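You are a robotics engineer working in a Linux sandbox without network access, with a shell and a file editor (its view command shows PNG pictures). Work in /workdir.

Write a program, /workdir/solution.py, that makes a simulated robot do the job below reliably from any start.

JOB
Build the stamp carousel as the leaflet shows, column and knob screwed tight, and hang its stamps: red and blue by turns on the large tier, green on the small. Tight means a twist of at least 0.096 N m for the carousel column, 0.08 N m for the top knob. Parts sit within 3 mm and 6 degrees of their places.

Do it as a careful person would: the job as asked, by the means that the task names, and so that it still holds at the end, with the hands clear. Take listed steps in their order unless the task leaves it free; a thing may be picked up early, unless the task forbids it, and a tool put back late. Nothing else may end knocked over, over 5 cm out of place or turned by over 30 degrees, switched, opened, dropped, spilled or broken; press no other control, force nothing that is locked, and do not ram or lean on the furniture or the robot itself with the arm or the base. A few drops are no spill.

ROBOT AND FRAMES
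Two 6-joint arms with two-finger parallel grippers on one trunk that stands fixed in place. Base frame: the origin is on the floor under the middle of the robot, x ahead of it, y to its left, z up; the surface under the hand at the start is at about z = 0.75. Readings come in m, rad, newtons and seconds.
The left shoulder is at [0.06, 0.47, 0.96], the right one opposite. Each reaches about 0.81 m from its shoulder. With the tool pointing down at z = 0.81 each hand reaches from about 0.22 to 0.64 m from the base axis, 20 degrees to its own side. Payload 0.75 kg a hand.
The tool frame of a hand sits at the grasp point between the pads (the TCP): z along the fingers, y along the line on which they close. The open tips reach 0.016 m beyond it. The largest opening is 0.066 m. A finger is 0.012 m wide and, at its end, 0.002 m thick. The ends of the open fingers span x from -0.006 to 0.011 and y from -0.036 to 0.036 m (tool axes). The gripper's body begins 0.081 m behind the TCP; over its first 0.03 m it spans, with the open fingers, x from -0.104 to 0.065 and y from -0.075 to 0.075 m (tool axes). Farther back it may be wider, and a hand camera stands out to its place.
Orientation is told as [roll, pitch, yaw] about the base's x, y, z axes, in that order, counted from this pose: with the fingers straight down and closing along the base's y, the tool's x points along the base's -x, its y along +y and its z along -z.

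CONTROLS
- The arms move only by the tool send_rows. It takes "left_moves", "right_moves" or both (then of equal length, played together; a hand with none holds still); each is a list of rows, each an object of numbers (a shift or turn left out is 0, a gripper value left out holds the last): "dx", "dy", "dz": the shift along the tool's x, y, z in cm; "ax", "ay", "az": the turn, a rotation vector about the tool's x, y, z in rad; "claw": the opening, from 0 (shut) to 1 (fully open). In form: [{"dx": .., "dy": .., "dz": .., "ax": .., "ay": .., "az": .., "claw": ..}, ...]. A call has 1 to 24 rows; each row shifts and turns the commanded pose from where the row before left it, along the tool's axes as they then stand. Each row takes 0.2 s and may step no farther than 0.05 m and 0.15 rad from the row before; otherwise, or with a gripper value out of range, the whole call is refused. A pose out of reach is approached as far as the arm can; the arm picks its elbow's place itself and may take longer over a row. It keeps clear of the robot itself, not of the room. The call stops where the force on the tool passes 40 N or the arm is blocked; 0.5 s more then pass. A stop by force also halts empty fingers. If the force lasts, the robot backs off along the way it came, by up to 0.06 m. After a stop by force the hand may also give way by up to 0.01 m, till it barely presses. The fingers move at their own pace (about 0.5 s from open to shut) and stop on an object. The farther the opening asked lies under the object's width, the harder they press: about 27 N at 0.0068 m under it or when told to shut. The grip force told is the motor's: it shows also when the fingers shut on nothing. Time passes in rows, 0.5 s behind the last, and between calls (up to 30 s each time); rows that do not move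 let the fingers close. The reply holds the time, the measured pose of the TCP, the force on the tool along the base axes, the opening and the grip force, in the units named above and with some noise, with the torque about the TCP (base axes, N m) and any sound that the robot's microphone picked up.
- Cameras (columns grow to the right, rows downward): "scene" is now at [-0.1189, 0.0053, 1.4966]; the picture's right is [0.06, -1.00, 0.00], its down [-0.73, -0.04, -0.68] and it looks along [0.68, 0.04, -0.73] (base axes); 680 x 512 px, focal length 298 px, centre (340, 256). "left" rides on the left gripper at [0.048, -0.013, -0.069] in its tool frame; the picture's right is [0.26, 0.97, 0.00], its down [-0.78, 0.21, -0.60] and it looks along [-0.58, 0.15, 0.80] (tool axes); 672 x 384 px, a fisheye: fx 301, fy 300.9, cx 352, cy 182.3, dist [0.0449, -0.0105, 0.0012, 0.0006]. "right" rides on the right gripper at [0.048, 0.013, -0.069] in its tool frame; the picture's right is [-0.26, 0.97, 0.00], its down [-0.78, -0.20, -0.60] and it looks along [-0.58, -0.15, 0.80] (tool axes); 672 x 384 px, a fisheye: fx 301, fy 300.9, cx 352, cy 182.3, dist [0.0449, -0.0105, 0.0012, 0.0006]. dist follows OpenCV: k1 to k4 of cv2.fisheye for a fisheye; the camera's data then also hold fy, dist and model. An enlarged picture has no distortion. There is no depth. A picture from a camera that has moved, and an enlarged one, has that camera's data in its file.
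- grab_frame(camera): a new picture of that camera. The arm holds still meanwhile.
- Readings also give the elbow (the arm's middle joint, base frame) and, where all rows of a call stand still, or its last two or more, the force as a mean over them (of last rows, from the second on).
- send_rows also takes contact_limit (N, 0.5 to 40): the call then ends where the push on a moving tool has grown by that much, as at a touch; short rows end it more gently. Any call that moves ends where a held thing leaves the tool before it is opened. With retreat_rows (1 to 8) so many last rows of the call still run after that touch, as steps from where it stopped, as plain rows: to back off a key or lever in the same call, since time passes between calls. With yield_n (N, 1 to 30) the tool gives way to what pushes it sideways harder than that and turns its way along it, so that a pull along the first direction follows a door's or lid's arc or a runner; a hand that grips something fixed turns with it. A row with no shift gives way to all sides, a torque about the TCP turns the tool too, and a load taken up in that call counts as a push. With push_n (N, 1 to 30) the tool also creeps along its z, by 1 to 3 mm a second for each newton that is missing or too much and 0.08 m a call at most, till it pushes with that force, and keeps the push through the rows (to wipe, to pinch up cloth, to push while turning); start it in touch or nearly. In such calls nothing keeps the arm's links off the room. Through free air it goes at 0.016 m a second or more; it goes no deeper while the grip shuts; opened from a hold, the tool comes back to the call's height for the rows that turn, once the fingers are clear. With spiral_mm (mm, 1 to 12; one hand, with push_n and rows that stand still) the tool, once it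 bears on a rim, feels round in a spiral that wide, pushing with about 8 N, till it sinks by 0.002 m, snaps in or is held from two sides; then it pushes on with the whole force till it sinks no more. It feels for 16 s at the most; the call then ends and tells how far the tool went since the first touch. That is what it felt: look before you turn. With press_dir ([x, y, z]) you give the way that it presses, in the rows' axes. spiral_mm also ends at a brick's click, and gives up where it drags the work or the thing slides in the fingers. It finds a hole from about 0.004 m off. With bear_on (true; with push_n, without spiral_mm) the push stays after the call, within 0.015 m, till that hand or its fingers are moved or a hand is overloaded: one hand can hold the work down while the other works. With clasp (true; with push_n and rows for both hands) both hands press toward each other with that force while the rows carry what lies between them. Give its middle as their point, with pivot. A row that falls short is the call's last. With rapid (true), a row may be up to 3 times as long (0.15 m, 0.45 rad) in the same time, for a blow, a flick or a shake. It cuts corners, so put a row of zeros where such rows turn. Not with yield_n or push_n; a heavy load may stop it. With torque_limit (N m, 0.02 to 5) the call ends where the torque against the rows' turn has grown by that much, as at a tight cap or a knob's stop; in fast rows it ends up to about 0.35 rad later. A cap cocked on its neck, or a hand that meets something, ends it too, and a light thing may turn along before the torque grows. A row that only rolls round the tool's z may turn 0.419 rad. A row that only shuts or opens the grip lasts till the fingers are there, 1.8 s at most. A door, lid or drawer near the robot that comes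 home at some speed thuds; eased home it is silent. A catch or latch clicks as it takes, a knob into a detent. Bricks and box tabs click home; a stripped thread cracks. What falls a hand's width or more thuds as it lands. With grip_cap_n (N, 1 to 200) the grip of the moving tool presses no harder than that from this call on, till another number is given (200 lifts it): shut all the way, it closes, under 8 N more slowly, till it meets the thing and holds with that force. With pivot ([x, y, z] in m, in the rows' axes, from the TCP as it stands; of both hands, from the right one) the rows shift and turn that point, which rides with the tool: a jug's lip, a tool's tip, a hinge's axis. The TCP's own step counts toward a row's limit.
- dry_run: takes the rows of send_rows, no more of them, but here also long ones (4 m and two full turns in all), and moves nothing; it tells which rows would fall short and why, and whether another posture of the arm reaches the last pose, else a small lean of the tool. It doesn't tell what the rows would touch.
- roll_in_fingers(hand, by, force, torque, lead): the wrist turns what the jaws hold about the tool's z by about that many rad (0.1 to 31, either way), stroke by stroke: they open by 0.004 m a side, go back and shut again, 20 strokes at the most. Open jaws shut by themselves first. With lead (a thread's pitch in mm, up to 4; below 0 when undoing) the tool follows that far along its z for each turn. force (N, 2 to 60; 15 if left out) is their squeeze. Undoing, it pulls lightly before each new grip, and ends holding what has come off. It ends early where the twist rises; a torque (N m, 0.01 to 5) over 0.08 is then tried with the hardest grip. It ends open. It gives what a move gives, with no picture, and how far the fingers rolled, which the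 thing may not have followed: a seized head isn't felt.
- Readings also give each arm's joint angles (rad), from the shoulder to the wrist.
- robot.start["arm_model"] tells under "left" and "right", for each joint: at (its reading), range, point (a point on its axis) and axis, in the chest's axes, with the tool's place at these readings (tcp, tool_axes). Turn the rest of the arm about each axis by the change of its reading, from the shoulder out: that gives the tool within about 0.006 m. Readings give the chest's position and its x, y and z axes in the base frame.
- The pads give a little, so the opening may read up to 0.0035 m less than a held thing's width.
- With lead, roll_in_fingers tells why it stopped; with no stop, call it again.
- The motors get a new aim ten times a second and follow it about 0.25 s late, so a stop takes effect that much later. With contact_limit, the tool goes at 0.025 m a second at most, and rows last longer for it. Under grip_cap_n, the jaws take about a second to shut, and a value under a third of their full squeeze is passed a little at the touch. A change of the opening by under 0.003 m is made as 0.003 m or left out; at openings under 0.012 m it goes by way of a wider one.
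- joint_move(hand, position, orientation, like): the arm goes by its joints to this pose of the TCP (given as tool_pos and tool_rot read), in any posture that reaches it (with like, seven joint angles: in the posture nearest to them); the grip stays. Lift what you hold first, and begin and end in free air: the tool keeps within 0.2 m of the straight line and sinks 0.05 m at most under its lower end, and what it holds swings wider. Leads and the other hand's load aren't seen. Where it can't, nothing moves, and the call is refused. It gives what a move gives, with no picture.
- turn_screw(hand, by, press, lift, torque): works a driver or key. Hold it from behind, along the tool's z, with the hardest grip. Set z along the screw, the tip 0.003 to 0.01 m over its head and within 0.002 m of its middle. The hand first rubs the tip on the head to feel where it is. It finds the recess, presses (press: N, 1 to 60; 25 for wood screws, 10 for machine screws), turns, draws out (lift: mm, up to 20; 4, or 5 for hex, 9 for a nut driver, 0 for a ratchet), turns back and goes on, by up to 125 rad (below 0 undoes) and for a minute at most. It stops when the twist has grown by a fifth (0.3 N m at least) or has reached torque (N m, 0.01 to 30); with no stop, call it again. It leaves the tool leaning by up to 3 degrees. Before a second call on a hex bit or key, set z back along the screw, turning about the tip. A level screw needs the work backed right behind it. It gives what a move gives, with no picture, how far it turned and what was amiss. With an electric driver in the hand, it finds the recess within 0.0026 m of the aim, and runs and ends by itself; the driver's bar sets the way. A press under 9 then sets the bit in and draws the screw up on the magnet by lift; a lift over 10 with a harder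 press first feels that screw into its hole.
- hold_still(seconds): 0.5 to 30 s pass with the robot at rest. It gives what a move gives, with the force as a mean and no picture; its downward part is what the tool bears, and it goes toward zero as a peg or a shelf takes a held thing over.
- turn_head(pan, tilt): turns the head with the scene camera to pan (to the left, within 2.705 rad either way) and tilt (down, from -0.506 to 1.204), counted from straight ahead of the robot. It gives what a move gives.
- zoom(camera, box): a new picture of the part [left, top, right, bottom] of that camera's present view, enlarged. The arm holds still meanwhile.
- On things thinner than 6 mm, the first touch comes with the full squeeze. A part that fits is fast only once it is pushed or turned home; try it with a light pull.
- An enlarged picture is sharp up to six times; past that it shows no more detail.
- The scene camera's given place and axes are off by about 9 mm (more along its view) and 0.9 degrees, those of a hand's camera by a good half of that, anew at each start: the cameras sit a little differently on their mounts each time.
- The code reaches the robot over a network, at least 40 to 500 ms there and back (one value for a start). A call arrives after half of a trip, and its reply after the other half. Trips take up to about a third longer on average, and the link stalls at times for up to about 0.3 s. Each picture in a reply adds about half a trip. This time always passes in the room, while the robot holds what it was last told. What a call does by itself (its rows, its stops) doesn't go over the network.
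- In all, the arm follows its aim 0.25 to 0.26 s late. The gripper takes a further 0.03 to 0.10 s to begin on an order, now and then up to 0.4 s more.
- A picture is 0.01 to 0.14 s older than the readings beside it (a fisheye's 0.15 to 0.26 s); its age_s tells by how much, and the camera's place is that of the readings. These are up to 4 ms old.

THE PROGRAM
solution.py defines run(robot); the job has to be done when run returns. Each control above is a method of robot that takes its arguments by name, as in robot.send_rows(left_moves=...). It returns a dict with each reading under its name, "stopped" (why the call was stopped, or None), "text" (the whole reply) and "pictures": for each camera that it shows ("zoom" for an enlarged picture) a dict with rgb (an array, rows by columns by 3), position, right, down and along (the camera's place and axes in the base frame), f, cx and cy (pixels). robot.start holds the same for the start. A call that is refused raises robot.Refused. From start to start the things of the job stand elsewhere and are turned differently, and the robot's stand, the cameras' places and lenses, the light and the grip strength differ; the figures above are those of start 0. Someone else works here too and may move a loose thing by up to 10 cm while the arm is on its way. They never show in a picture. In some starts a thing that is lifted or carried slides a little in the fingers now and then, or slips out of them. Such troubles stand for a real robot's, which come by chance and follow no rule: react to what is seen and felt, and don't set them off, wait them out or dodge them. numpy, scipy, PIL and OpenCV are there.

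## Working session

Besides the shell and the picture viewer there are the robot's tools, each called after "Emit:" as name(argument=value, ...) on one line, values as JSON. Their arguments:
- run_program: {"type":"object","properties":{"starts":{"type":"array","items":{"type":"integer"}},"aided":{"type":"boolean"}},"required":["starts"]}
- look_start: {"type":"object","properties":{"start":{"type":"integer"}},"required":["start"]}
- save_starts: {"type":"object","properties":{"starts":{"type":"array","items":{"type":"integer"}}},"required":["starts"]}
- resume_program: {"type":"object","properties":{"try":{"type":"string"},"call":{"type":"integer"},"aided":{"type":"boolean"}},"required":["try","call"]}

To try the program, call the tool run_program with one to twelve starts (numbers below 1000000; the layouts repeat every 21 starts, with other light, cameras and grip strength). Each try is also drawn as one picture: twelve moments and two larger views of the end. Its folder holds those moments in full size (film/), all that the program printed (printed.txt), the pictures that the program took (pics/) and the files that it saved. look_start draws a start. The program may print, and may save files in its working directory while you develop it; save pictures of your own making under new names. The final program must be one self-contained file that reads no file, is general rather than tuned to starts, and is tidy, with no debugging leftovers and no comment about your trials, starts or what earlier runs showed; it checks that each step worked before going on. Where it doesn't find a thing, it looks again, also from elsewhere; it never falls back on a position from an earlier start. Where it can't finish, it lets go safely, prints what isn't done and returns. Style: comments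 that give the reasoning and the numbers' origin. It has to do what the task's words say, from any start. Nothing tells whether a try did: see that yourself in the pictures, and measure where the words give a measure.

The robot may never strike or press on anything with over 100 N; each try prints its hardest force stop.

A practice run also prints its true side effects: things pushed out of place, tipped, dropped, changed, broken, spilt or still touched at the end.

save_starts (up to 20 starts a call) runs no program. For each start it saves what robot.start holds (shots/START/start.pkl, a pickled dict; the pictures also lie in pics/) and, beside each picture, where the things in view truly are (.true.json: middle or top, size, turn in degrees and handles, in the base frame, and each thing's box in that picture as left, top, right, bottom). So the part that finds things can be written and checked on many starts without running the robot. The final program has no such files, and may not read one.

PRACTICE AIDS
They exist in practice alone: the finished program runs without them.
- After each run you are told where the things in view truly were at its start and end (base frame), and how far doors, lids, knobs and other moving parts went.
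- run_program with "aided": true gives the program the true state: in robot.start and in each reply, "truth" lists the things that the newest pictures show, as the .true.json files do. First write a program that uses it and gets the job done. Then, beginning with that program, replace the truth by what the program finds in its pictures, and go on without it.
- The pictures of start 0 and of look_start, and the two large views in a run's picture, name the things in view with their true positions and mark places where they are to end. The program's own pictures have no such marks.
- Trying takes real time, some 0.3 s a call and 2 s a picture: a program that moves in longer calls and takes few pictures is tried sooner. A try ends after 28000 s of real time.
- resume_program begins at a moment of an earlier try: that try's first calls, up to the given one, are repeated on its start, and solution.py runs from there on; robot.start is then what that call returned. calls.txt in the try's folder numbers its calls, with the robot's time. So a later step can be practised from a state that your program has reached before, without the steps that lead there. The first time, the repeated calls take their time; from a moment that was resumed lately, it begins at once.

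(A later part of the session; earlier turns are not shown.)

```bash
cd /workdir && cat src/p4_vision.py
```

```text
# --------------------------------------------------------------------------------------
# Vision. Nothing is told by brightness alone, for the light varies: a shape's outline is
# laid on the picture's edges, first by trying many poses, then by least squares.
# --------------------------------------------------------------------------------------
OPPONENT = np.array([[0.33, 0.34, 0.33], [1, -1, 0], [0.5, 0.5, -1]], np.float32)
FAINT = 0.025           # an edge's step in log brightness per pixel that counts half
# A fit's score is the share of the outline in sight that meets edges; weakest is that share among
# the pieces that run one way, for the way in which it is least.
Fit = namedtuple("Fit", "pose score weakest seen information")
# Where a part is, the score is 0.6 to 0.95; where it isn't, under 0.4. The best that a search of
# the whole table finds by chance has an evidence of up to 0.66.
SEEN, SURE = 0.48, 0.69


def told_camera(picture):
    """The camera's pose as the robot tells it, in the base frame."""
    axes = np.array([picture["right"], picture["down"], picture["along"]]).T
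    return pose(Rotation.from_matrix(axes).as_matrix(), picture["position"])


class View:
    """A picture and the pose of its camera (x right, y down, z along)."""

    def __init__(self, picture, camera):
        self.camera, self.rgb = camera, np.asarray(picture["rgb"])
        self.focal = np.array([picture["f"], picture.get("fy", picture["f"])])
        self.centre = np.array([picture["cx"], picture["cy"]]) - 0.5
        self.bend = picture["dist"] if picture.get("model") == "fisheye" else None
        self.size = np.array(self.rgb.shape[1::-1])
        self.covered = np.zeros(self.rgb.shape[:2], np.uint8)
        self.fingers = self.screens = Rods([])  # known things that hide what is behind them
        self._tones, self._grain = {}, {}

    @property
    def eye(self):
        return self.camera[:3, 3]

    def pixels(self, points):
        local = (points - self.eye) @ self.camera[:3, :3]
        if self.bend is None:
            scale = 1 / np.maximum(local[..., 2], 1e-3)
        else:
            out = np.hypot(local[..., 0], local[..., 1]) + 1e-12
            angle = np.arctan2(out, local[..., 2])
            scale = angle * np.polyval([*self.bend[::-1], 1], angle ** 2) / out
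        return local[..., :2] * scale[..., None] * self.focal + self.centre

    def pixel_size(self, point):
        return norm(point - self.eye) / self.focal[0]

    def _cells(self, pixels):
        cells = np.clip(pixels + 0.5, 0, self.size - 1).astype(int)
        return cells[..., 1], cells[..., 0]

    def frames(self, pixels):
        """Whether these pixels lie in the picture and not on something that covers it."""
        inside = ((pixels > 3) & (pixels < self.size - 4)).all(-1)
        return inside & (self.covered[self._cells(pixels)] == 0)

    def hidden(self, points):
        return (self.fingers.hides(points, self.eye, 0.4 * MM)
                | self.screens.hides(points, self.eye, 0.4 * MM))

    def sees(self, points):
        return self.frames(self.pixels(points)) & ~self.hidden(points)

    def colour(self, points):
        """Red against green and yellow against blue where these points appear."""
        return self.tones(2)[self._cells(self.pixels(points))][..., 1:]

    def cover(self, bodies, margin):
        """Leaves out what convex bodies, each given by its corners, fill in the picture."""
        mask = np.zeros_like(self.covered)
        for corners in np.clip(self.pixels(bodies), -20000, 20000).round().astype(np.int32):
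            cv2.fillConvexPoly(mask, cv2.convexHull(corners), 1)
        self.covered |= cv2.dilate(mask, np.ones((2 * margin + 1,) * 2))

    def discount(self, shape, T):
        """Leaves out the edges of a known thing, so that they can't pass for another's."""
        mask = np.zeros_like(self.covered)
        mask[self._cells(self.trace(shape, T, 1)[1])] = 1
        self.covered |= cv2.dilate(mask, np.ones((5, 5)))

    def tones(self, scale):
        """Log brightness, red against green and yellow against blue, blurred to a scale."""
        if scale not in self._tones:
            sharp = np.log(self.rgb.astype(np.float32) + 40) @ OPPONENT.T
            self._tones[scale] = cv2.GaussianBlur(sharp, (0, 0), 0.9 * scale)
        return self._tones[scale]

    def support(self, pixels, normals, scale):
        """From 0 to 1: how clearly an edge with that normal passes through each pixel."""
        if scale not in self._grain:
            gx, gy = (cv2.Sobel(self.tones(scale), -1, *way) * scale / 8 for way in ((1, 0), (0, 1)))
            xx, yy, xy = (gx * gx).sum(2), (gy * gy).sum(2), (gx * gy).sum(2)
            total = xx + yy + FAINT ** 2
            self._grain[scale] = (xx - yy) / total, 2 * xy / total
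        cells = self._cells(pixels)
        straight, slant = (part[cells] for part in self._grain[scale])
        nx, ny = normals.T
        return np.maximum(straight * (nx * nx - ny * ny) + slant * 2 * nx * ny, 0)

    def edges(self, pixels, normals, scale, reach):
        """All edges within reach along each normal: their offsets and their weights."""
        offsets = np.arange(-reach - 1, reach + 1.01, 0.5) * scale
        profile = 0
        for aside in np.array([-1.5, 0, 1.5]) * scale:
            grid = (pixels + aside * normals[:, ::-1] * [1, -1])[:, None]
            grid = (grid + offsets[:, None] * normals[:, None]).astype(np.float32)
            profile = profile + cv2.remap(self.tones(scale), grid, None, cv2.INTER_CUBIC,
                                          borderMode=cv2.BORDER_REPLICATE) / 3
        slope = norm(profile[:, 2:] - profile[:, :-2])
        before, here, after = slope[:, :-2], slope[:, 1:-1], slope[:, 2:]
        peak = np.where((here > before) & (here >= after), here, 0)
        between = 0.25 * scale * (before - after) / np.minimum(before - 2 * here + after, -1e-9)
        return offsets[2:-2] + between * (peak > 0), peak ** 2 / (peak ** 2 + FAINT ** 2)

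    def trace(self, shape, T, spacing):
        """The outline of a shape at T: its points, their pixels and its normals there."""
        step = spacing * self.pixel_size(apply(T, shape.height / 2 * EZ))
        edges = carry(T, shape.outline(apply(inv(T), self.eye), step))
        pixels = self.pixels(edges[:, :3])
        ways = unit(self.pixels(edges[:, :3] + 1e-5 * edges[:, 3:]) - pixels)
        return edges[:, :3], pixels, ways[:, ::-1] * [1, -1]


def scan(shape, T, view, twists, grain, pivot=None, evenly=False):
    """The edge support of a shape at each of many twists away from T, which are about grain
    apart. The outline is worked out once, so the twists have to be moderate. Evenly, short ends
    count as much as long sides."""
    scale = 2 ** int(np.clip(np.round(np.log2(0.6 * grain / view.pixel_size(T[:3, 3]))), 0, 3))
    points, _, normals = view.trace(shape, T, 3 * scale)
    chosen = np.flatnonzero(~view.hidden(points))
    chosen = chosen[::len(chosen) // 200 + 1]
    points, normals = points[chosen], normals[chosen]
    if twists[:, 3:].any():
        pivot = T[:3, 3] if pivot is None else pivot
        points = (points - pivot) @ turn(-twists[:, 3:]) + pivot
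    pixels = view.pixels(points + twists[:, None, :3])
    weights = 1 / ((normals @ normals.T) ** 4).sum(1) if evenly else np.ones(len(normals))
    seen = view.frames(pixels) * weights
    # What is out of sight neither helps nor harms, as long as half is in sight.
    enough = np.maximum(seen.sum(1), weights.sum() / 2 + 1e-6)
    return (view.support(pixels, normals, scale) * seen).sum(1) / enough


def peaks(scores, places, apart, count):
    """The indices of the best scores whose places differ by more than apart."""
    scores, found = scores.copy(), []
    while len(found) < count and scores.max() > 0:
        found.append(scores.argmax())
        scores[norm(places - places[found[-1]]) <= apart] = 0
    return found


def align(shape, T, views, freedom, slack, pivot=None):
    """Fits a shape's pose to the edges in the views, starting within slack (m) of the truth.
    Every point may take any edge near it, and the tolerance shrinks step by step, so that
    clutter and shadows drop out."""
    pivot = apply(T, shape.height / 2 * EZ) if pivot is None else pivot
    x = np.zeros(freedom.shape[1])
    for share in (1, 0.4, 0.15, 0):
        twist = freedom @ x
        now = moved(T, twist, pivot)
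        slopes, offsets, weights, reaches, ways, whole = [], [], [], [], [], []
        for view in views:
            reach = max(share * slack / view.pixel_size(now[:3, 3]), 2.0)
            scale = 2 ** int(np.clip(np.ceil(np.log2(reach / 8)), 0, 3))
            points, pixels, normals = view.trace(shape, now, 3 * scale)
            seen = np.flatnonzero(view.sees(points))
            every = len(seen) // 700 + 1
            seen = seen[::every]
            whole.append(len(points) / every)
            if len(seen):
                points, pixels, normals = points[seen], pixels[seen], normals[seen]
                nudged = view.pixels(points[:, None] + 1e-5 * np.eye(3)) - pixels[:, None]
                pull = (nudged * normals[:, None]).sum(-1) / 1e-5
                slopes.append(np.c_[pull, np.cross(points - pivot - twist[:3], pull)] @ freedom)
                offset, weight = view.edges(pixels, normals, scale, 8)
                offsets.append(offset)
                weights.append(weight * (np.abs(offset) < reach + 1))
                reaches.append(np.full(len(seen), reach))
                ways.append(normals)
        if not slopes:
            return Fit(T, 0.0, 0.0, 0.0, None)
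        slopes, offsets, weights, reaches = map(np.concatenate, (slopes, offsets, weights, reaches))
        rows, change = np.arange(len(slopes)), np.zeros_like(x)
        for narrowing in np.geomspace(0.7, 0.2, 7):
            width = np.maximum(narrowing * reaches, 0.6)
            miss = offsets - (slopes @ change)[:, None]
            trust = weights / (1 + (miss / width[:, None]) ** 2) ** 2
            best = trust.argmax(1)
            # Neighbouring points err alike, so four of them count as one measurement.
            weighted = slopes.T * trust[rows, best] / (4 * width ** 2)
            information = weighted @ slopes + np.eye(len(x))
            change = np.linalg.solve(information, weighted @ offsets[rows, best] - x)
        x = x + change
    met = (weights / (1 + (miss / 1.2) ** 4)).max(1)
    facing = np.array([np.vstack(ways) @ heading(k * np.pi / 12)[:2] for k in range(12)]) ** 4
    weakest = (facing @ met / (facing.sum(1) + 1)).min()
    return Fit(moved(T, freedom @ x, pivot), met.mean(), weakest, len(met) / max(whole), information)


def grid(*axes):
    """All twists that combine one entry of each axis; an axis is (twist, step, steps a side)."""
    twists = np.zeros((1, 6))
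    for way, step, count in axes:
        ticks = np.arange(-count, count + 1)[:, None] * step * np.asarray(way)
        twists = (twists[:, None] + ticks).reshape(-1, 6)
    return twists


SHIFT_X, SHIFT_Y, SHIFT_Z, TURN_X, TURN_Y, TURN_Z = np.eye(6)


def locate(shape, T, view, freedom, pivot):
    """Fits a shape that may be anywhere within 2.5 deviations of each freedom."""
    arms = view.trace(shape, T, 6)[0] - pivot
    spans = np.array([norm(way[:3] + np.cross(way[3:], arms)).max() for way in freedom.T])
    grain = 1.5 * MM
    while np.prod(2 * (2.5 * spans // grain) + 1) > 5000:
        grain *= 1.15
    counts = (2.5 * spans // grain).astype(int)
    twists = grid(*zip(freedom.T, grain / spans, counts))
    support = scan(shape, T, view, twists, grain, pivot)
    starts = twists[peaks(support, twists @ np.linalg.pinv(freedom).T * spans, 2 * grain, 4)]
    return max((align(shape, moved(T, twist, pivot), [view], freedom, 1.3 * grain, pivot + twist[:3])
                for twist in [np.zeros(6), *starts]), key=merit)


def merit(fit):
    """A fit's score, cut down where less than 70 % of the outline was in sight."""
    return fit.score * min(1.0, fit.seen / 0.7)


def evidence(fit):
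    """How far a find in clutter is believed. Straight edges pass for the sides of a rod or a tube
    but not for its ends, so the worst met way counts half."""
    return (fit.score + fit.weakest) / 2 * min(1.0, fit.seen / 0.55)
```

```bash
cd /workdir && cat src/p3_kinematics.py src/p5_parts.py src/p6_arm.py
```

```text
# --------------------------------------------------------------------------------------
# An arm's kinematics. Its six angles are counted here as: waist about the vertical, upper
# arm from the vertical, elbow bend, forearm roll, wrist pitch, hand roll.
# --------------------------------------------------------------------------------------
def about(axis, angle):
    """Rotations about y (1) or z (2) for an array of angles."""
    R = np.zeros(np.shape(angle) + (3, 3))
    i, j = (axis + 1) % 3, (axis + 2) % 3
    R[..., axis, axis] = 1
    R[..., i, i] = R[..., j, j] = np.cos(angle)
    R[..., j, i], R[..., i, j] = np.sin(angle), -np.sin(angle)
    return R


class Chain:
    """Lengths and limits come from the robot's own model; poses are in the base frame."""

    def __init__(self, model, chest):
        joints = [i for i, axis in enumerate(model["axis"]) if any(axis)]
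        points = np.array(model["point"])[joints] + chest
        tool = pose(np.array(model["tool_axes"]).T, np.array(model["tcp"]) + chest)
        self.shoulder = points[1]
        self.lengths = norm(np.diff([points[1], points[2], points[4], tool[:3, 3]], axis=0))
        now = self.angles(tool)
        sense = np.sign((self.links(now)[2] * np.array(model["axis"])[joints]).sum(1))
        travel = np.array(model["range"])[joints] - np.array(model["at"])[joints, None]
        self.limits = np.sort(now[:, None] + sense[:, None] * travel).T

    def links(self, q):
        """The tool's axes, the places of elbow, wrist and TCP, and the joints' axes."""
        q = np.moveaxis(q, -1, 0)
        waist = about(2, q[0])
        upper = waist @ about(1, q[1])
        fore = upper @ about(1, q[2]) @ about(2, q[3])
        hand = fore @ about(1, q[4]) @ about(2, q[5])
        ways = np.stack([upper[..., 2], fore[..., 2], hand[..., 2]], axis=-2)
        axes = np.stack([waist[..., 2], waist[..., 1], waist[..., 1],
                         fore[..., 2], fore[..., 1], hand[..., 2]], axis=-2)
        return hand, self.shoulder + np.cumsum(ways * self.lengths[:, None], axis=-2), axes

    def tool(self, q):
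        hand, points, _ = self.links(q)
        return pose(hand, points[..., 2, :])

    def angles(self, T):
        """Elbow up and wrist pitched forward; not a number where the wrist is out of reach."""
        upper, fore, hand = self.lengths
        x, y, z = np.moveaxis(T[..., :3, 3] - hand * T[..., :3, 2] - self.shoulder, -1, 0)
        cos = (x * x + y * y + z * z - upper ** 2 - fore ** 2) / (2 * upper * fore)
        bend = np.arccos(np.where(np.abs(cos) < 1, cos, np.nan))
        waist = np.arctan2(y, x)
        tip = (np.arctan2(np.hypot(x, y), z)
               - np.arctan2(fore * np.sin(bend), upper + fore * np.cos(bend)))
        W = np.swapaxes(about(2, waist) @ about(1, tip + bend), -1, -2) @ T[..., :3, :3]
        return np.stack([waist, tip, bend, np.arctan2(W[..., 1, 2], W[..., 0, 2]),
                         np.arccos(np.clip(W[..., 2, 2], -1, 1)),
                         np.arctan2(W[..., 2, 1], -W[..., 2, 0])], axis=-1)


class ArmModel:
    """Where hand and camera truly are in the world for given readings.

    The readings are off mainly because each joint's zero is. That, the place of the shoulder,
    the camera's seat on the hand, the give of shoulder and elbow under the arm's weight and the
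    fingers' offset from the hand's axis are fitted to pictures of the board and the fingers."""

    # What each is expected to be off by, from the robot's data: 2 to 6 degrees at the hand,
    # 9 mm and 0.9 degrees for the scene camera that placed the board, half that for this one.
    EXPECTED = np.r_[[0.035] * 6, [0.012] * 3, [0.016] * 3, [0.006] * 3, [0.008] * 3, [0.015] * 2,
                     [0.001] * 3]
    TIPS = np.array([2.5, 0, 16]) * MM

    def __init__(self, chain, base, mount):
        self.chain, self.base, self.told_mount = chain, base, mount
        self.errors = np.zeros(len(self.EXPECTED))
        self.sightings, self.tips_seen = [], []

    def _offsets(self, q, errors):
        forearm = self.chain.lengths[1] * np.sin(q[..., 1] + q[..., 2])
        whole = forearm + self.chain.lengths[0] * np.sin(q[..., 1])
        give = np.zeros_like(q)
        give[..., 1], give[..., 2] = whole * errors[18], forearm * errors[19]
        return errors[:6] + give

    def _stand(self, errors):
        return self.base @ moved(np.eye(4), errors[6:12], self.chain.shoulder)

    def mount(self, errors=None):
        return moved(self.told_mount, (self.errors if errors is None else errors)[12:18])

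    def tool(self, q, errors=None):
        errors = self.errors if errors is None else errors
        hand = self.chain.tool(q + self._offsets(q, errors))
        return self._stand(errors) @ hand @ pose(t=errors[20:])

    def camera(self, q, errors=None):
        return self.tool(q, errors) @ self.mount(errors)

    def joints(self, q):
        """The places of elbow, wrist and TCP."""
        points = self.chain.links(q + self._offsets(q, self.errors))[1]
        return apply(self._stand(self.errors), points)

    def angles(self, T):
        """The readings at which the tool truly is at T."""
        true = self.chain.angles(inv(self._stand(self.errors)) @ T @ pose(t=-self.errors[20:]))
        return true - self._offsets(true - self.errors[:6], self.errors)

    def ease(self, q):
        """How far these readings are from a joint's end, a straight elbow or a straight wrist
        (rad); below zero, the arm can't be steered there."""
        low, high = self.chain.limits
        low = np.maximum(low + 0.08, [-np.pi, -np.pi, 0.2, -2.0, 0.3, -np.pi])
        high = np.minimum(high - 0.06, [np.pi, np.pi, np.pi, 2.0, np.pi, np.pi])
        return np.nan_to_num(np.minimum(q - low, high - q).min(-1), nan=-1)

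    def _misses(self, scaled):
        errors = scaled * self.EXPECTED
        misses = [weight @ twist_between(self.camera(q, errors), seen)
                  for q, seen, weight in self.sightings]
        tips = apply(inv(self.mount(errors)), self.TIPS) - np.median(self.tips_seen, axis=0)
        return np.concatenate(misses + [tips / (0.1 * MM), scaled])

    def fit(self):
        """Refits the errors, and tells by how many deviations each sighting is missed."""
        scaled = self.errors / self.EXPECTED
        for scale in (20, 3):
            scaled = least_squares(self._misses, scaled, loss="soft_l1", f_scale=scale).x
        self.errors = scaled * self.EXPECTED
        return norm(self._misses(scaled)[:6 * len(self.sightings)].reshape(-1, 6)) / np.sqrt(6)


# --------------------------------------------------------------------------------------
# The loose parts, and how to find them on the board or on the table round it.
# --------------------------------------------------------------------------------------
BOARD_BOX = np.array([(-125, -345, -12), (156, 345, 0)]) * MM
RAIL = np.array([(148, -345, 0), (156, 345, 15)]) * MM
# The squares that are searched: the board, and the table as far as a part may be moved or roll.
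CELLS = np.array([(x, y, 0) for x in range(-170, 191, 60) for y in range(-530, 431, 60)
                  if x < 150 or abs(y) > 340]) * MM


def ground(points):
    """The height of the board or table under these points."""
    low, high = BOARD_BOX
    on_board = ((points[..., :2] > low[:2]) & (points[..., :2] < high[:2])).all(-1)
    return np.where(on_board, 0.0, low[2])


class Kind:
    """A sort of part, of which the leaflet lists so many. It is gripped at the height grip, where
    it is width wide, best with the tool leaning by lean. Besides upright it can rest with its axis
    at these tilts (degrees), the first of which is on its side."""

    def __init__(self, name, count, shape, grip, width, lean=0.0, tilts=(), hue=None, twin_ends=False):
        self.name, self.count, self.shape = name, count, shape
        self.hue, self.twin_ends = hue, twin_ends
        self.grip, self.width, self.lean = grip * MM, width * MM, lean
        self.middle = shape.height / 2 * EZ
        self.rests = [np.eye(4)]
        for tilt in np.radians(tilts):
            T = pose(turn(tilt * EY)) @ pose(t=-self.middle)
            self.rests.append(shifted(T, -apply(T, shape.corners)[:, 2].min() * EZ))

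    def trials(self, rest):
        """How finely to try its place, and the turns about the vertical to try it at."""
        upright = abs(rest[2, 2]) > 0.9
        period = self.shape.period if upright else np.pi * (1 if self.twin_ends else 2)
        arm = max(self.shape.radius, 0 if upright else self.shape.height / 2)
        grain = (5 if arm > 0.05 else 2.5) * MM
        return grain, np.linspace(0, period, int(period * arm / grain / 1.6) + 1, endpoint=False)

    def painted(self, view, points):
        """Whether the view shows this kind's colour at these points, within 32 degrees of hue."""
        if self.hue is None:
            return np.ones(len(points), bool)
        colour = view.colour(points)
        return colour @ heading(self.hue)[:2] > np.maximum(0.85 * norm(colour), 0.2)

    def colours(self, view, T):
        """Whether a part at T shows its colour near its grip, but for a highlight on it."""
        spots = apply(T, self.grip * EZ) + np.vstack([np.eye(3), -np.eye(3)]) * 6 * MM
        return self.painted(view, spots).mean() > 0.3


def stamp_kind(name, hue):
    return Kind(name + " stamp", 4, STAMP, 55.5, 21.2, lean=0.6, tilts=[92.3], hue=np.radians(hue))


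KINDS = {kind.name: kind for kind in (
    Kind("large tier", 1, LARGE_TIER, 12, 24),
    Kind("small tier", 1, SMALL_TIER, 11, 24),
    Kind("column", 1, COLUMN, 75, 8, tilts=[93.8]),
    stamp_kind("red", 25), stamp_kind("blue", 245), stamp_kind("green", 165),
    Kind("knob", 1, KNOB, 15, 29.6, tilts=[90, 54.5, 180]),
    Kind("bush", 2, BUSH, 7.5, 20, tilts=[90], twin_ends=True),
    Kind("sleeve", 1, SLEEVE, 36, 16, tilts=[90], twin_ends=True))}


def clearest(views, point):
    """The view that has the point nearest its middle."""
    return min(views, key=lambda view: np.abs(view.pixels(point) / view.size - 0.5).max())


def search(kind, rests, views, cells, count):
    """Fits of a part in one of these rests in squares of 6 cm round these points, the best first.
    For each rest, so many of the likeliest places are fitted."""
    fits = []
    for rest in rests:
        grain, turns = kind.trials(rest)
        square = grid((SHIFT_X, grain, round(0.03 / grain)), (SHIFT_Y, grain, round(0.03 / grain)))
        scores, poses = [], []
        for middle in cells * np.array([1, 1, 0]):
            view = clearest(views, middle)
            square[:, 2] = ground(middle + square[:, :3])
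            for angle in turns:
                T = pose(turn(angle * EZ), middle) @ rest
                shifts = square[kind.painted(view, apply(T, kind.grip * EZ) + square[:, :3])]
                if len(shifts):
                    support = scan(kind.shape, T, view, shifts, grain, evenly=True)
                    for k in peaks(support, shifts[:, :2], 0.012, 2):
                        scores.append(support[k])
                        poses.append(shifted(T, shifts[k, :3]))
        if scores:
            places = apply(np.array(poses), kind.middle[None])[:, 0]
            freedom = 0.7 * spread([grain * EX, grain * EY], turns[1:2, None] * EZ)
            fits += [locate(kind.shape, poses[k], clearest(views, places[k]), freedom, places[k])
                     for k in peaks(np.array(scores), places, 0.008, count)]
    corners = kind.shape.corners
    return sorted((fit for fit in fits if all(box_distance(apply(fit.pose, corners), box).min() > -3.5 * MM
                                              for box in (BOARD_BOX, RAIL))), key=evidence, reverse=True)


def best_rest(kind, fit, views):
    """The fit, or a better one about the same place: one rest may pass for another."""
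    middle = apply(fit.pose, kind.middle)
    others = [other for other in search(kind, kind.rests, views, middle[None], 2)
              if norm(apply(other.pose, kind.middle) - middle) < kind.shape.height / 2 + 5 * MM]
    return max([fit, *others], key=lambda found: evidence(found) + 0.02 * (found is fit))


# --------------------------------------------------------------------------------------
# Moving an arm. The joints are soft, so a command a few mm beyond a touch presses with a few
# newtons, and the readings tell whether the hand got there.
# --------------------------------------------------------------------------------------
OPEN = 0.066
FAST, SLOW = 0.032, 0.008       # m a row, in free air and near things
# Friction holds each joint within a band round its command (rad; the shoulder's is per metre of
# reach), and shoulder and elbow sag by an angle for each metre of lever (rad/m).
FRICTION = np.array([2.3, 27, 7.5, 3.7, 4, 3]) * 1e-3
SAG = np.array([0, 53, 27, 0, 0, 0]) * 1e-3


class Trouble(Exception):
    """A step that can't be done as things stand."""


class Rethink(Trouble):
    """A step has to be planned anew, but it is known where everything is."""


# The hand behind the fingers, as boxes in the tool frame: rail, housing and two cameras.
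HAND_BOXES = np.array([((-26, -76, -115), (26, 76, -81)), ((-30, -40, -160), (30, 40, -115)),
                       ((-112, -24, -155), (-45, 24, -93)), ((26, -32, -115), (68, 32, -64))]) * MM
HAND = np.vstack([box_points(low, high, 17 * MM) for low, high in HAND_BOXES])
FINGER_SLICES = np.array([np.interp(-np.array([16, 10, 3, -5, -13, -21, -33, -45, -57, -69]) * MM,
                                    -FINGER[:, 0], column) for column in FINGER.T]).T


def finger_points(gap):
    corners = finger_corners(gap, FINGER_SLICES)
    return np.linspace(corners, np.roll(corners, 1, axis=2), 3, endpoint=False).reshape(-1, 3)


class Arm:
    def __init__(self, robot, name):
        self.robot, self.name = robot, name
        self.side = 1 if name == "left" else -1
        self.chain = Chain(robot.start["arm_model"][name], np.array(robot.start["chest position"]))
        self.take(robot.start)
        self.lens = robot.start["pictures"][name]
        mount = inv(self.chain.tool(self.q)) @ told_camera(self.lens)
        self.model = ArmModel(self.chain, np.eye(4), mount)
        self.aim = self.q                       # the angles that the rows so far add up to
        self.calibrated = False

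    def take(self, reply):
        self.reply = reply
        axes = Rotation.from_euler("xyz", reply[self.name + "_tool_rot"]).as_matrix() @ TOOL_DOWN
        self.q = self.chain.angles(pose(axes, reply[self.name + "_tool_pos"]))
        self.gap = reply[self.name + "_finger_gap"]

    @property
    def tool(self):
        return self.model.tool(self.q)

    def body(self):
        """Forearm and hand as a few cylinders, for what they hide from the scene camera."""
        elbow, wrist, _ = self.model.joints(self.q)
        hand = Rods(np.array([(0, 0, 16, 0, 0, -20, 20), (0, 0, -20, 0, 0, -170, 42),
                              (0, -76, -98, 0, 76, -98, 30), (-112, 0, -125, -30, 0, -125, 36),
                              (30, 0, -90, 68, 0, -90, 38)]) * MM)
        return Rods.join([hand.at(self.tool), Rods([*elbow, *wrist, 0.04])])

    def levers(self, q):
        """How far the arm's weight acts from shoulder and elbow; 1 for the other joints."""
        elbow, wrist, tcp = (self.chain.links(q)[1] - self.chain.shoulder) @ heading(q[0])
        hand = 0.6 * wrist + 0.4 * tcp
        return np.array([1, 0.35 * elbow + 0.65 * hand, hand - elbow, 1, 1, 1])

    def friction(self, q):
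        reach = norm((self.chain.links(q)[1][1] - self.chain.shoulder)[:2])
        return FRICTION * [1, reach + 0.05, 1, 1, 1, 1]

    def borne(self, q):
        """The command that holds the arm at these angles against its weight."""
        return q - SAG * self.levers(q)

    def anchor(self, T):
        """Goes by the joints to a pose in the base frame, which also makes the command known."""
        rpy = Rotation.from_matrix(T[:3, :3] @ TOOL_DOWN).as_euler("xyz")
        self.take(self.robot.joint_move(hand=self.name, position=T[:3, 3].tolist(),
                                        orientation=rpy.tolist(),
                                        like=list(self.reply[self.name + "_joint angles"])))
        self.aim = self.chain.angles(T)

    def rows(self, aims):
        rows = []
        for aim in aims:
            step = twist_between(self.chain.tool(self.aim), self.chain.tool(aim))
            parts = int(max(norm(step[:3]) / 0.046, norm(step[3:]) / 0.14)) + 1
            poses = self.chain.tool(np.linspace(self.aim, aim, parts + 1))
            for D in inv(poses[:-1]) @ poses[1:]:
                values = np.r_[100 * D[:3, 3], rotvec(D[:3, :3])].tolist()
                rows.append(dict(zip(("dx", "dy", "dz", "ax", "ay", "az"), values)))
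            self.aim = aim
        return rows

    def send(self, rows, **options):
        for first in range(0, len(rows), 24):
            moves = {self.name + "_moves": rows[first:first + 24]}
            self.take(self.robot.send_rows(**moves, **options))
            note("sent", arm=self.name, aim=self.aim, q=self.q)  # dev
            if self.reply["stopped"] or "out of reach" in self.reply["text"]:
                self.aim = self.borne(self.q)
                return False
        return True

    def timed(self, path, pace):
        """A path of angles as one goal a row, so that the hand goes at that pace."""
        poses = self.chain.tool(path)
        steps = np.maximum(norm(np.diff(poses[:, :3, 3], axis=0)) / pace,
                           norm(np.diff(poses[:, :3, :3], axis=0).reshape(-1, 9)) / (5 * pace))
        clock = np.r_[0, np.cumsum(steps + 1e-6)]
        ticks = np.linspace(0, clock[-1], int(clock[-1]) + 2)[1:]
        return np.array([np.interp(ticks, clock, angle) for angle in path.T]).T

    def follow(self, *legs, gap=None, keep_pushing=False):
        """Goes along legs of (path, pace). The command leads each moving joint by its friction,
        rests at each corner, and at last falls back so that the joints don't creep on."""
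        aims = []
        for path, pace in legs:
            goals = self.timed(path, pace)
            speeds = np.diff(np.vstack([path[:1], goals]), axis=0)
            lead = self.friction(goals[-1]) * np.tanh(speeds / 1e-3)
            aims += [self.borne(goal) + ahead for goal, ahead in zip(goals, lead)]
            aims.append(aims[-1])
        rows = self.rows(aims + [aims[-1]] + [self.borne(path[-1])] * (not keep_pushing))
        if gap is not None:
            rows[0]["claw"] = gap / OPEN
        if not self.send(rows):
            raise Trouble(f"the {self.name} arm was stopped on its way")
        return self.reply

    def line(self, start, end):
        """The angles along a straight move."""
        twist = twist_between(start, end)
        shares = np.linspace(0, 1, int(max(norm(twist[:3]) / 0.008, norm(twist[3:]) / 0.05)) + 2)
        return self.model.angles(np.array([moved(start, share * twist) for share in shares]))

    def move(self, *poses, pace=SLOW, gap=None):
        """Straight moves through these poses."""
        paths = [self.line(a, b) for a, b in zip((self.tool, *poses), poses)]
        if min(self.model.ease(path).min() for path in paths) < -0.05:
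            raise Trouble(f"the {self.name} arm doesn't reach")
        self.follow(*[(path, pace) for path in paths], gap=gap)

    def miss(self, T):
        """From the fingertips to where they would be at T."""
        return apply(T, ArmModel.TIPS) - apply(self.tool, ArmModel.TIPS)

    def trim(self):
        """After a move through free air. Rows only add to the command, so small errors mount up;
        where the arm came to rest tells what the command is, but for a millimetre of friction."""
        self.aim = self.aim + 0.5 * (self.borne(self.q) - self.aim)

    def settle(self, T, aside=1.0 * MM, upright=1.5 * MM):
        """In free air: moves again till the fingertips are that close to T, for the joints come
        unstuck in jumps of a millimetre or so."""
        for _ in range(6):
            miss = self.miss(T)
            note("settle", arm=self.name, miss=miss, n=_)  # dev
            self.trim()
            if norm(miss[:2]) < aside and abs(miss[2]) < upright:
                break
            self.move(T)

    def grip(self, gap, force=200):
        """Opens the fingers to gap, or with 0 shuts them, no harder than force."""
        self.send([{"claw": gap / OPEN}] + [{"dx": 0.0}] * 2, grip_cap_n=force)

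    def look(self):
        reply = self.robot.grab_frame(camera=self.name)
        picture, = reply["pictures"].values()
        self.q = self.chain.angles(told_camera(picture) @ inv(self.model.told_mount))
        view = View(picture, self.model.camera(self.q))
        note("look", arm=self.name, camera=view.camera, tool=self.tool, q=self.q, gap=self.gap)  # dev
        return view

    def mask_fingers(self, view, tool):
        corners = finger_corners(self.gap, FINGER_SLICES)
        slabs = np.concatenate([corners[:, :-1], corners[:, 1:]], axis=2).reshape(-1, 8, 3)
        view.covered[:] = 0
        view.cover(apply(tool, slabs), 2)
```

```bash
cd /workdir && cat src/p7_bench.py
```

```text
# --------------------------------------------------------------------------------------
# The workplace: where the board and the parts are, and how an arm gets past them.
# --------------------------------------------------------------------------------------
PLATFORM = np.array([(-0.5, -0.7, 0.6), (0.18, 0.7, 0.833)])    # the robot's deck, base frame
PEGS = Rods(np.array([(110, y, 0, 110, y, 12, 3.5) for y in (250, 313)]) * MM)     # on the board
# Kept clear of: the leaflet, which leans back behind the rail, and the things further back.
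BACKDROP = np.array([[(175, -260, -12), (900, 260, 70)], [(188, -260, 70), (900, 260, 150)],
                     [(203, -260, 150), (900, 260, 330)], [(190, -900, -12), (900, -260, 45)],
                     [(290, -900, -12), (900, 900, 450)]]) * MM
# The room that the finished carousel takes as it spins.
CAROUSEL = Rods(np.array([(0, 0, 0, 0, 0, 91, 88), (0, 0, 91, 0, 0, 160, 62),
                          (0, 0, 160, 0, 0, 190, 15)]) * MM)
LOOSE = spread(np.eye(3) * 0.015, np.eye(3) * 0.04)
SPECK = np.array([0.3 * MM] * 3 + [0.7e-3] * 3)     # no fit to the board is truly better than this


class Part:
    def __init__(self, kind, T, score=1.0):
        self.kind, self.pose, self.score = kind, T, score
        # While it is held: the grip, and its pose in the tool frame as gripped and as last seen.
        self.grip = self.grasp = self.hold = None
        self.stamps = {}                        # on a tier, what hangs in which fork
        self.slack = kind.shape in (COLUMN, KNOB)       # whether it has yet to be screwed tight

    @property
    def middle(self):
        return apply(self.pose, self.kind.middle)

    @property
    def upright(self):
        return self.pose[2, 2] > 0.9

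    @property
    def solid(self):
        return self.kind.shape.solid.at(self.pose)


class Spot(Part):
    """A part as imagined somewhere, at a time when the carousel is finished."""


class Bench:
    def __init__(self, robot):
        self.robot = robot
        self.arms = [Arm(robot, "left"), Arm(robot, "right")]
        self.loose, self.stack = [], []         # the parts that lie about, and those on the base
        self.base = np.eye(4)                   # the robot's base frame in the world
        self.stand = np.eye(4)                  # the pose of the carousel's base
        self.unseen = -1                        # the height up to which unknown things may stand
        self.lens = robot.start["pictures"]["scene"]

    @property
    def fitted(self):
        return self.stack + [stamp for part in self.stack for stamp in part.stamps.values()]

    # ---- the scene camera

    def scene(self, points=None):
        """A view from the scene camera; given points, enlarged to the box round them."""
        if points is None:
            reply = self.robot.grab_frame(camera="scene")
        else:
            whole = View(self.lens, self.base @ told_camera(self.lens))
            pixels = whole.pixels(points)
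            half = np.clip(np.ptp(pixels, axis=0) / 2, 40, whole.size / 2)
            middle = np.clip((pixels.min(0) + pixels.max(0)) / 2, half, whole.size - half)
            reply = self.robot.zoom(camera="scene", box=np.r_[middle - half, middle + half].tolist())
        picture, = reply["pictures"].values()
        view = View(picture, self.base @ told_camera(picture))
        note("look", arm="scene", camera=view.camera)  # dev
        return view

    def mask_deck(self, view, margin):
        deck = box_points(PLATFORM[0] * [0, 1, 0] + [0, 0, 0.82], PLATFORM[1] + margin * EX, 2)
        view.cover(apply(self.base, deck)[None], 1)

    def overview(self, margin):
        """Three enlarged pictures that cover the searched squares and a standing column."""
        views = [self.scene(box_points((-0.18, y - 0.19, -0.012), (0.19, y + 0.19, top), 1))
                 for y, top in ((0.28, 0.1), (-0.04, 0.07), (-0.37, 0.06))]
        for view in views:
            self.mask_deck(view, margin)
        return views

    def find_board(self):
        """Takes the board's frame for the world's."""
        view = self.scene()
        self.mask_deck(view, 0.02)
        guess = pose(t=(0.42, 0.05, 0.762))     # the table's 0.75 and the board's thickness
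        twists = grid((SHIFT_X, 0.008, 24), (SHIFT_Y, 0.008, 40), (TURN_Z, 0.04, 6))
        support = np.concatenate([scan(BOARD, guess, view, some, 0.008)
                                  for some in np.array_split(twists, 12)])
        fit = max((align(BOARD, moved(guess, twists[k]), [view], LOOSE, 0.02)
                   for k in peaks(support, twists[:, :2], 0.03, 5)), key=merit)
        self.base = inv(fit.pose)
        fit = align(BOARD, np.eye(4), self.overview(0.02), LOOSE, 0.008)
        note("board", score=fit.score, base=inv(fit.pose) @ self.base)  # dev
        if fit.score < 0.7:
            raise Trouble("the board with the base isn't to be seen")
        self.base = inv(fit.pose) @ self.base
        for arm in self.arms:
            arm.model.base = self.base

    # ---- keeping clear

    def obstacles(self, *but):
        stands = [(*arm.chain.shoulder[:2], 0.8, *arm.chain.shoulder[:2], 1.0, 0.075)
                  for arm in self.arms]
        parts = [part.solid for part in self.loose + self.fitted if part not in but]
        if any(isinstance(part, Spot) for part in but):
            parts.append(CAROUSEL.at(self.stand))
        return Rods.join([BASE.solid.at(self.stand), PEGS, Rods(stands).at(self.base)] + parts)

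    def room(self, points, obstacles):
        """How far each point is from the things that stand up from the board and the table."""
        gaps = [box_distance(points, box) for box in (RAIL, *BACKDROP)]
        gaps.append(points[..., 2] - self.unseen)
        gaps.append(box_distance(apply(inv(self.base), points), PLATFORM))
        gaps.append(obstacles.near(points, 0.06).distance(points))
        return np.min(gaps, axis=0)

    @staticmethod
    def height(points):
        """How far each point is from the board and the table."""
        return np.minimum(box_distance(points, BOARD_BOX), points[..., 2] - BOARD_BOX[0, 2])

    def clearance(self, arm, q, gap, obstacles, load=Rods([])):
        """For each set of angles, the least room round the arm and its load (tool frame). Over the
        board and the table, whose height is well known, 2 mm count as much as 10 mm elsewhere."""
        tools, joints = arm.model.tool(q), arm.model.joints(q)
        own = np.vstack([HAND, finger_points(gap), *load.corners(6), *load.spines(4)])
        links = np.hstack([np.linspace(joints[:, 0], joints[:, 1], 8, axis=1),
                           apply(tools, np.array([(0, 0, -0.17)]))])
        # A thin rod would pass between these points, so its own are tried against the solids.
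        thin = Rods(obstacles.rows[(obstacles.radius < 5 * MM) & (obstacles.length > 0.05)])
        rod = np.vstack([*thin.spines(12), thin.rows[:, 3:6] + 10 * MM * thin.axis])
        least = []
        for T, link in zip(tools, links):
            points, local = apply(T, own), apply(inv(T), rod)
            body = np.r_[box_distance(local[:, None], HAND_BOXES.swapaxes(0, 1)).ravel(),
                         load.distance(local), 1]
            least.append(min(self.room(points, obstacles).min(), 5 * self.height(points).min(),
                             self.room(link, obstacles).min() - 0.035, body.min() - 2 * MM))
        return np.array(least)

    def travel(self, arm, goal, obstacles, gap=None, load=Rods([]), margin=0.012):
        """To a pose in free air: up, across and down; the way across may bow to either side. A
        load goes as low as there is room, so that it has not far to fall if it slips out. An
        empty hand stays over the height of a stamp, in case one has been moved."""
        start = arm.tool
        width = arm.gap if gap is None else max(gap, arm.gap)

        def room(path):
            return self.clearance(arm, path, width, obstacles, load).min()

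        ends = [room(arm.model.angles(T)[None]) for T in (start, goal)]
        aside = unit(np.cross(goal[:3, 3] - start[:3, 3], EZ))
        lowest = max(min(start[2, 3], goal[2, 3]), -1 if len(load.rows) else STAMP.height + 0.025)
        # The sizes of the hand and the parts are taken generously, so in the end no room will do.
        for wanted, tightest in ((margin, margin), (margin / 3, margin / 3), (margin / 3, -MM)):
            for level in lowest + np.arange(0, 0.3, 0.02):
                up, down = (self.way_up(arm, T, level, room, min(end, tightest) - 2 * MM)
                            for T, end in zip((start, goal), ends))
                if not (up and down):
                    break
                first, last = up[-1][-1], down[-1][-1]
                middle = (first + last) / 2
                share = np.linspace(0, 1, int(np.abs(last - first).max() / 0.025) + 6)[:, None]
                for bow in (0, 0.05, -0.05, 0.11, -0.11):
                    bulge = arm.model.angles(shifted(arm.model.tool(middle), bow * aside)) - middle
                    across = first + share * (last - first) + 4 * share * (1 - share) * bulge
                    if arm.model.ease(across).min() > min(0, arm.model.ease(first)) - 0.01 and (
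                            room(across) > np.clip(room(across[[0, -1]]) - MM, 0, wanted - 2 * MM)):
                        legs = [*up, across, *[leg[::-1] for leg in down[::-1]]]
                        arm.follow(*[(leg, FAST) for leg in legs if np.ptp(leg, axis=0).max() > 1e-6],
                                   gap=gap)
                        return arm.trim()
        raise Trouble(f"the {arm.name} arm finds no way")

    def way_up(self, arm, T, level, room, least):
        """Legs of angles from T up to a level, or as far as the arm reaches, with the least room
        asked for. From under a tier, the first leg leads out to one side or back."""
        out = unit((T - self.stand)[:3, 3] * [1, 1, 0])
        along, back = np.cross(EZ, out), -T[:3, 2]
        for by in (0 * out, 0.015 * out, 0.035 * out, 0.07 * back, 0.07 * out, 0.03 * along, -0.03 * along):
            side = shifted(T, by)
            legs = [arm.line(T, side),
                    self.reached(arm, arm.line(side, shifted(side, max(level - side[2, 3], 0) * EZ)))]
            if (not by.any() or arm.model.ease(legs[0]).min() > 0) and room(np.vstack(legs)) >= least:
                return legs
        return []

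    @staticmethod
    def reached(arm, path):
        """As much of a path of angles as the arm can be steered along."""
        return path[np.minimum.accumulate(np.r_[True, arm.model.ease(path[1:]) > 0])]

    def withdraw(self, arm):
        """Draws the open hand straight away from what it has held, till it has room."""
        start, obstacles = arm.tool, self.obstacles()
        x, _, z = start[:3, :3].T
        best = -np.inf, None
        for way in (EZ, -z, unit(EZ - z), unit(x * [1, 1, 0]), unit(-x * [1, 1, 0])):
            path = self.reached(arm, arm.line(start, shifted(start, 0.14 * way)))
            rooms = self.clearance(arm, path, arm.gap, obstacles)
            last = np.minimum(rooms, 0.014).argmax()
            worth = min(rooms[last], 0.014) + 5 * (rooms[:last + 1].min() - rooms[0]) - 1e-4 * last
            best = max(best, (worth, path[:last + 1]), key=lambda found: found[0])
        if len(best[1]) > 1:
            arm.follow((best[1], 2 * SLOW))

    @staticmethod
    def parking(arm):
        """Beside the arm's own shoulder, out of the scene camera's way (base frame)."""
        return pose(tool_axes(arm.side * 0.5, 0), arm.chain.shoulder + (0.17, arm.side * 0.17, 0.12))

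    def park(self, arm):
        self.travel(arm, self.base @ self.parking(arm), self.obstacles(), margin=0.025)

    # ---- calibrating an arm

    def viewpoints(self, arm, count):
        """Poses well clear of everything from which the hand camera sees the mat between the
        fingers, as unlike one another in their joint angles as can be."""
        shoulder = apply(self.base, arm.chain.shoulder)
        places = [np.array([x, arm.side * y, z]) for x in (-0.13, -0.06, 0.01)
                  for y in (-0.06, 0.03, 0.12, 0.21, 0.3) for z in (0.15, 0.21, 0.27)]
        poses = np.array([pose(tool_axes(bearing(place - shoulder) + yaw, lean), place)
                          for place in places for yaw in (-1.3, -0.65, 0, 0.65, 1.3)
                          for lean in (-0.15, 0.2, 0.55)])
        q = arm.model.angles(poses)
        q = q[arm.model.ease(q) > 0.12]
        view = View(arm.lens, arm.model.mount())
        arm.mask_fingers(view, np.eye(4))
        mat = box_points((-0.075, -0.075, 0), (0.075, 0.075, 0), 0.03)
        q = q[view.frames(view.pixels(apply(inv(arm.model.tool(q)), mat))).mean(1) > 0.7]
        q = q[self.clearance(arm, q, OPEN, self.obstacles()) > 0.05]
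        chosen = [arm.model.tool(q)[:, 2, 3].argmax()]
        while len(chosen) < count:
            chosen.append(norm((q[:, None] - q[chosen]) * [2, 2, 2, 1, 1, 1]).min(1).argmax())
        return q[chosen]

    @staticmethod
    def sight_fingers(arm, view):
        """Measures where the fingertips are before the hand camera."""
        fingers = finger_shape(arm.gap)
        freedom = spread(np.eye(3) * 6 * MM)
        twists = grid(*[(way, 2 * MM, 6) for way in (SHIFT_X, SHIFT_Y, SHIFT_Z)])
        support = scan(fingers, arm.tool, view, twists, 2 * MM)
        fit = max((align(fingers, moved(arm.tool, twists[k]), [view], freedom, 2 * MM)
                   for k in peaks(support, twists, 4 * MM, 4)), key=merit)
        show("fingers", view, fingers, fit)  # dev
        if fit.score > 0.6:
            arm.model.tips_seen.append(apply(inv(view.camera) @ fit.pose, ArmModel.TIPS))
        return fit.pose

    def sight_board(self, arm):
        """Measures the hand camera's pose by the board's edges and refits the arm's model."""
        view = arm.look()
        arm.mask_fingers(view, self.sight_fingers(arm, view))
        starts = [np.zeros(6)]
        if len(arm.model.sightings) < 4:        # until then it may be off by 7 degrees
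            twists = grid(*[(way, 0.016, 8) for way in (TURN_X, TURN_Y, TURN_Z)])
            support = scan(BOARD, np.eye(4), view, twists, 0.016 * norm(view.eye), view.eye)
            starts += list(twists[peaks(support, twists, 0.035, 4)])
        fit = max((align(BOARD, moved(np.eye(4), twist, view.eye), [view], LOOSE,
                         0.05 * norm(view.eye), view.eye) for twist in starts),
                  key=lambda fit: fit.score * np.sqrt(fit.seen))
        show("board", view, BOARD, fit)  # dev
        if fit.score > 0.6 and arm.model.tips_seen:
            doubt = LOOSE @ inv(fit.information) @ LOOSE.T + np.diag(SPECK ** 2)
            arm.model.sightings.append((arm.q, inv(fit.pose) @ view.camera,
                                        inv(np.linalg.cholesky(doubt))))
            return arm.model.fit()
        return np.zeros(0)

    def calibrate(self, arm):
        agreeing = 0
        for q in self.viewpoints(arm, 16):
            if self.clearance(arm, q[None], OPEN, self.obstacles())[0] > 0.03:
                self.travel(arm, arm.model.tool(q), self.obstacles(), margin=0.04)
                misses = self.sight_board(arm)
                agreeing = max(agreeing, (misses < 2.5).sum())
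                note("calibration", arm=arm.name, misses=misses, errors=arm.model.errors)  # dev
            if agreeing >= 9:
                arm.calibrated = True
                return
        raise Trouble(f"the {arm.name} hand camera doesn't make out the board")
```

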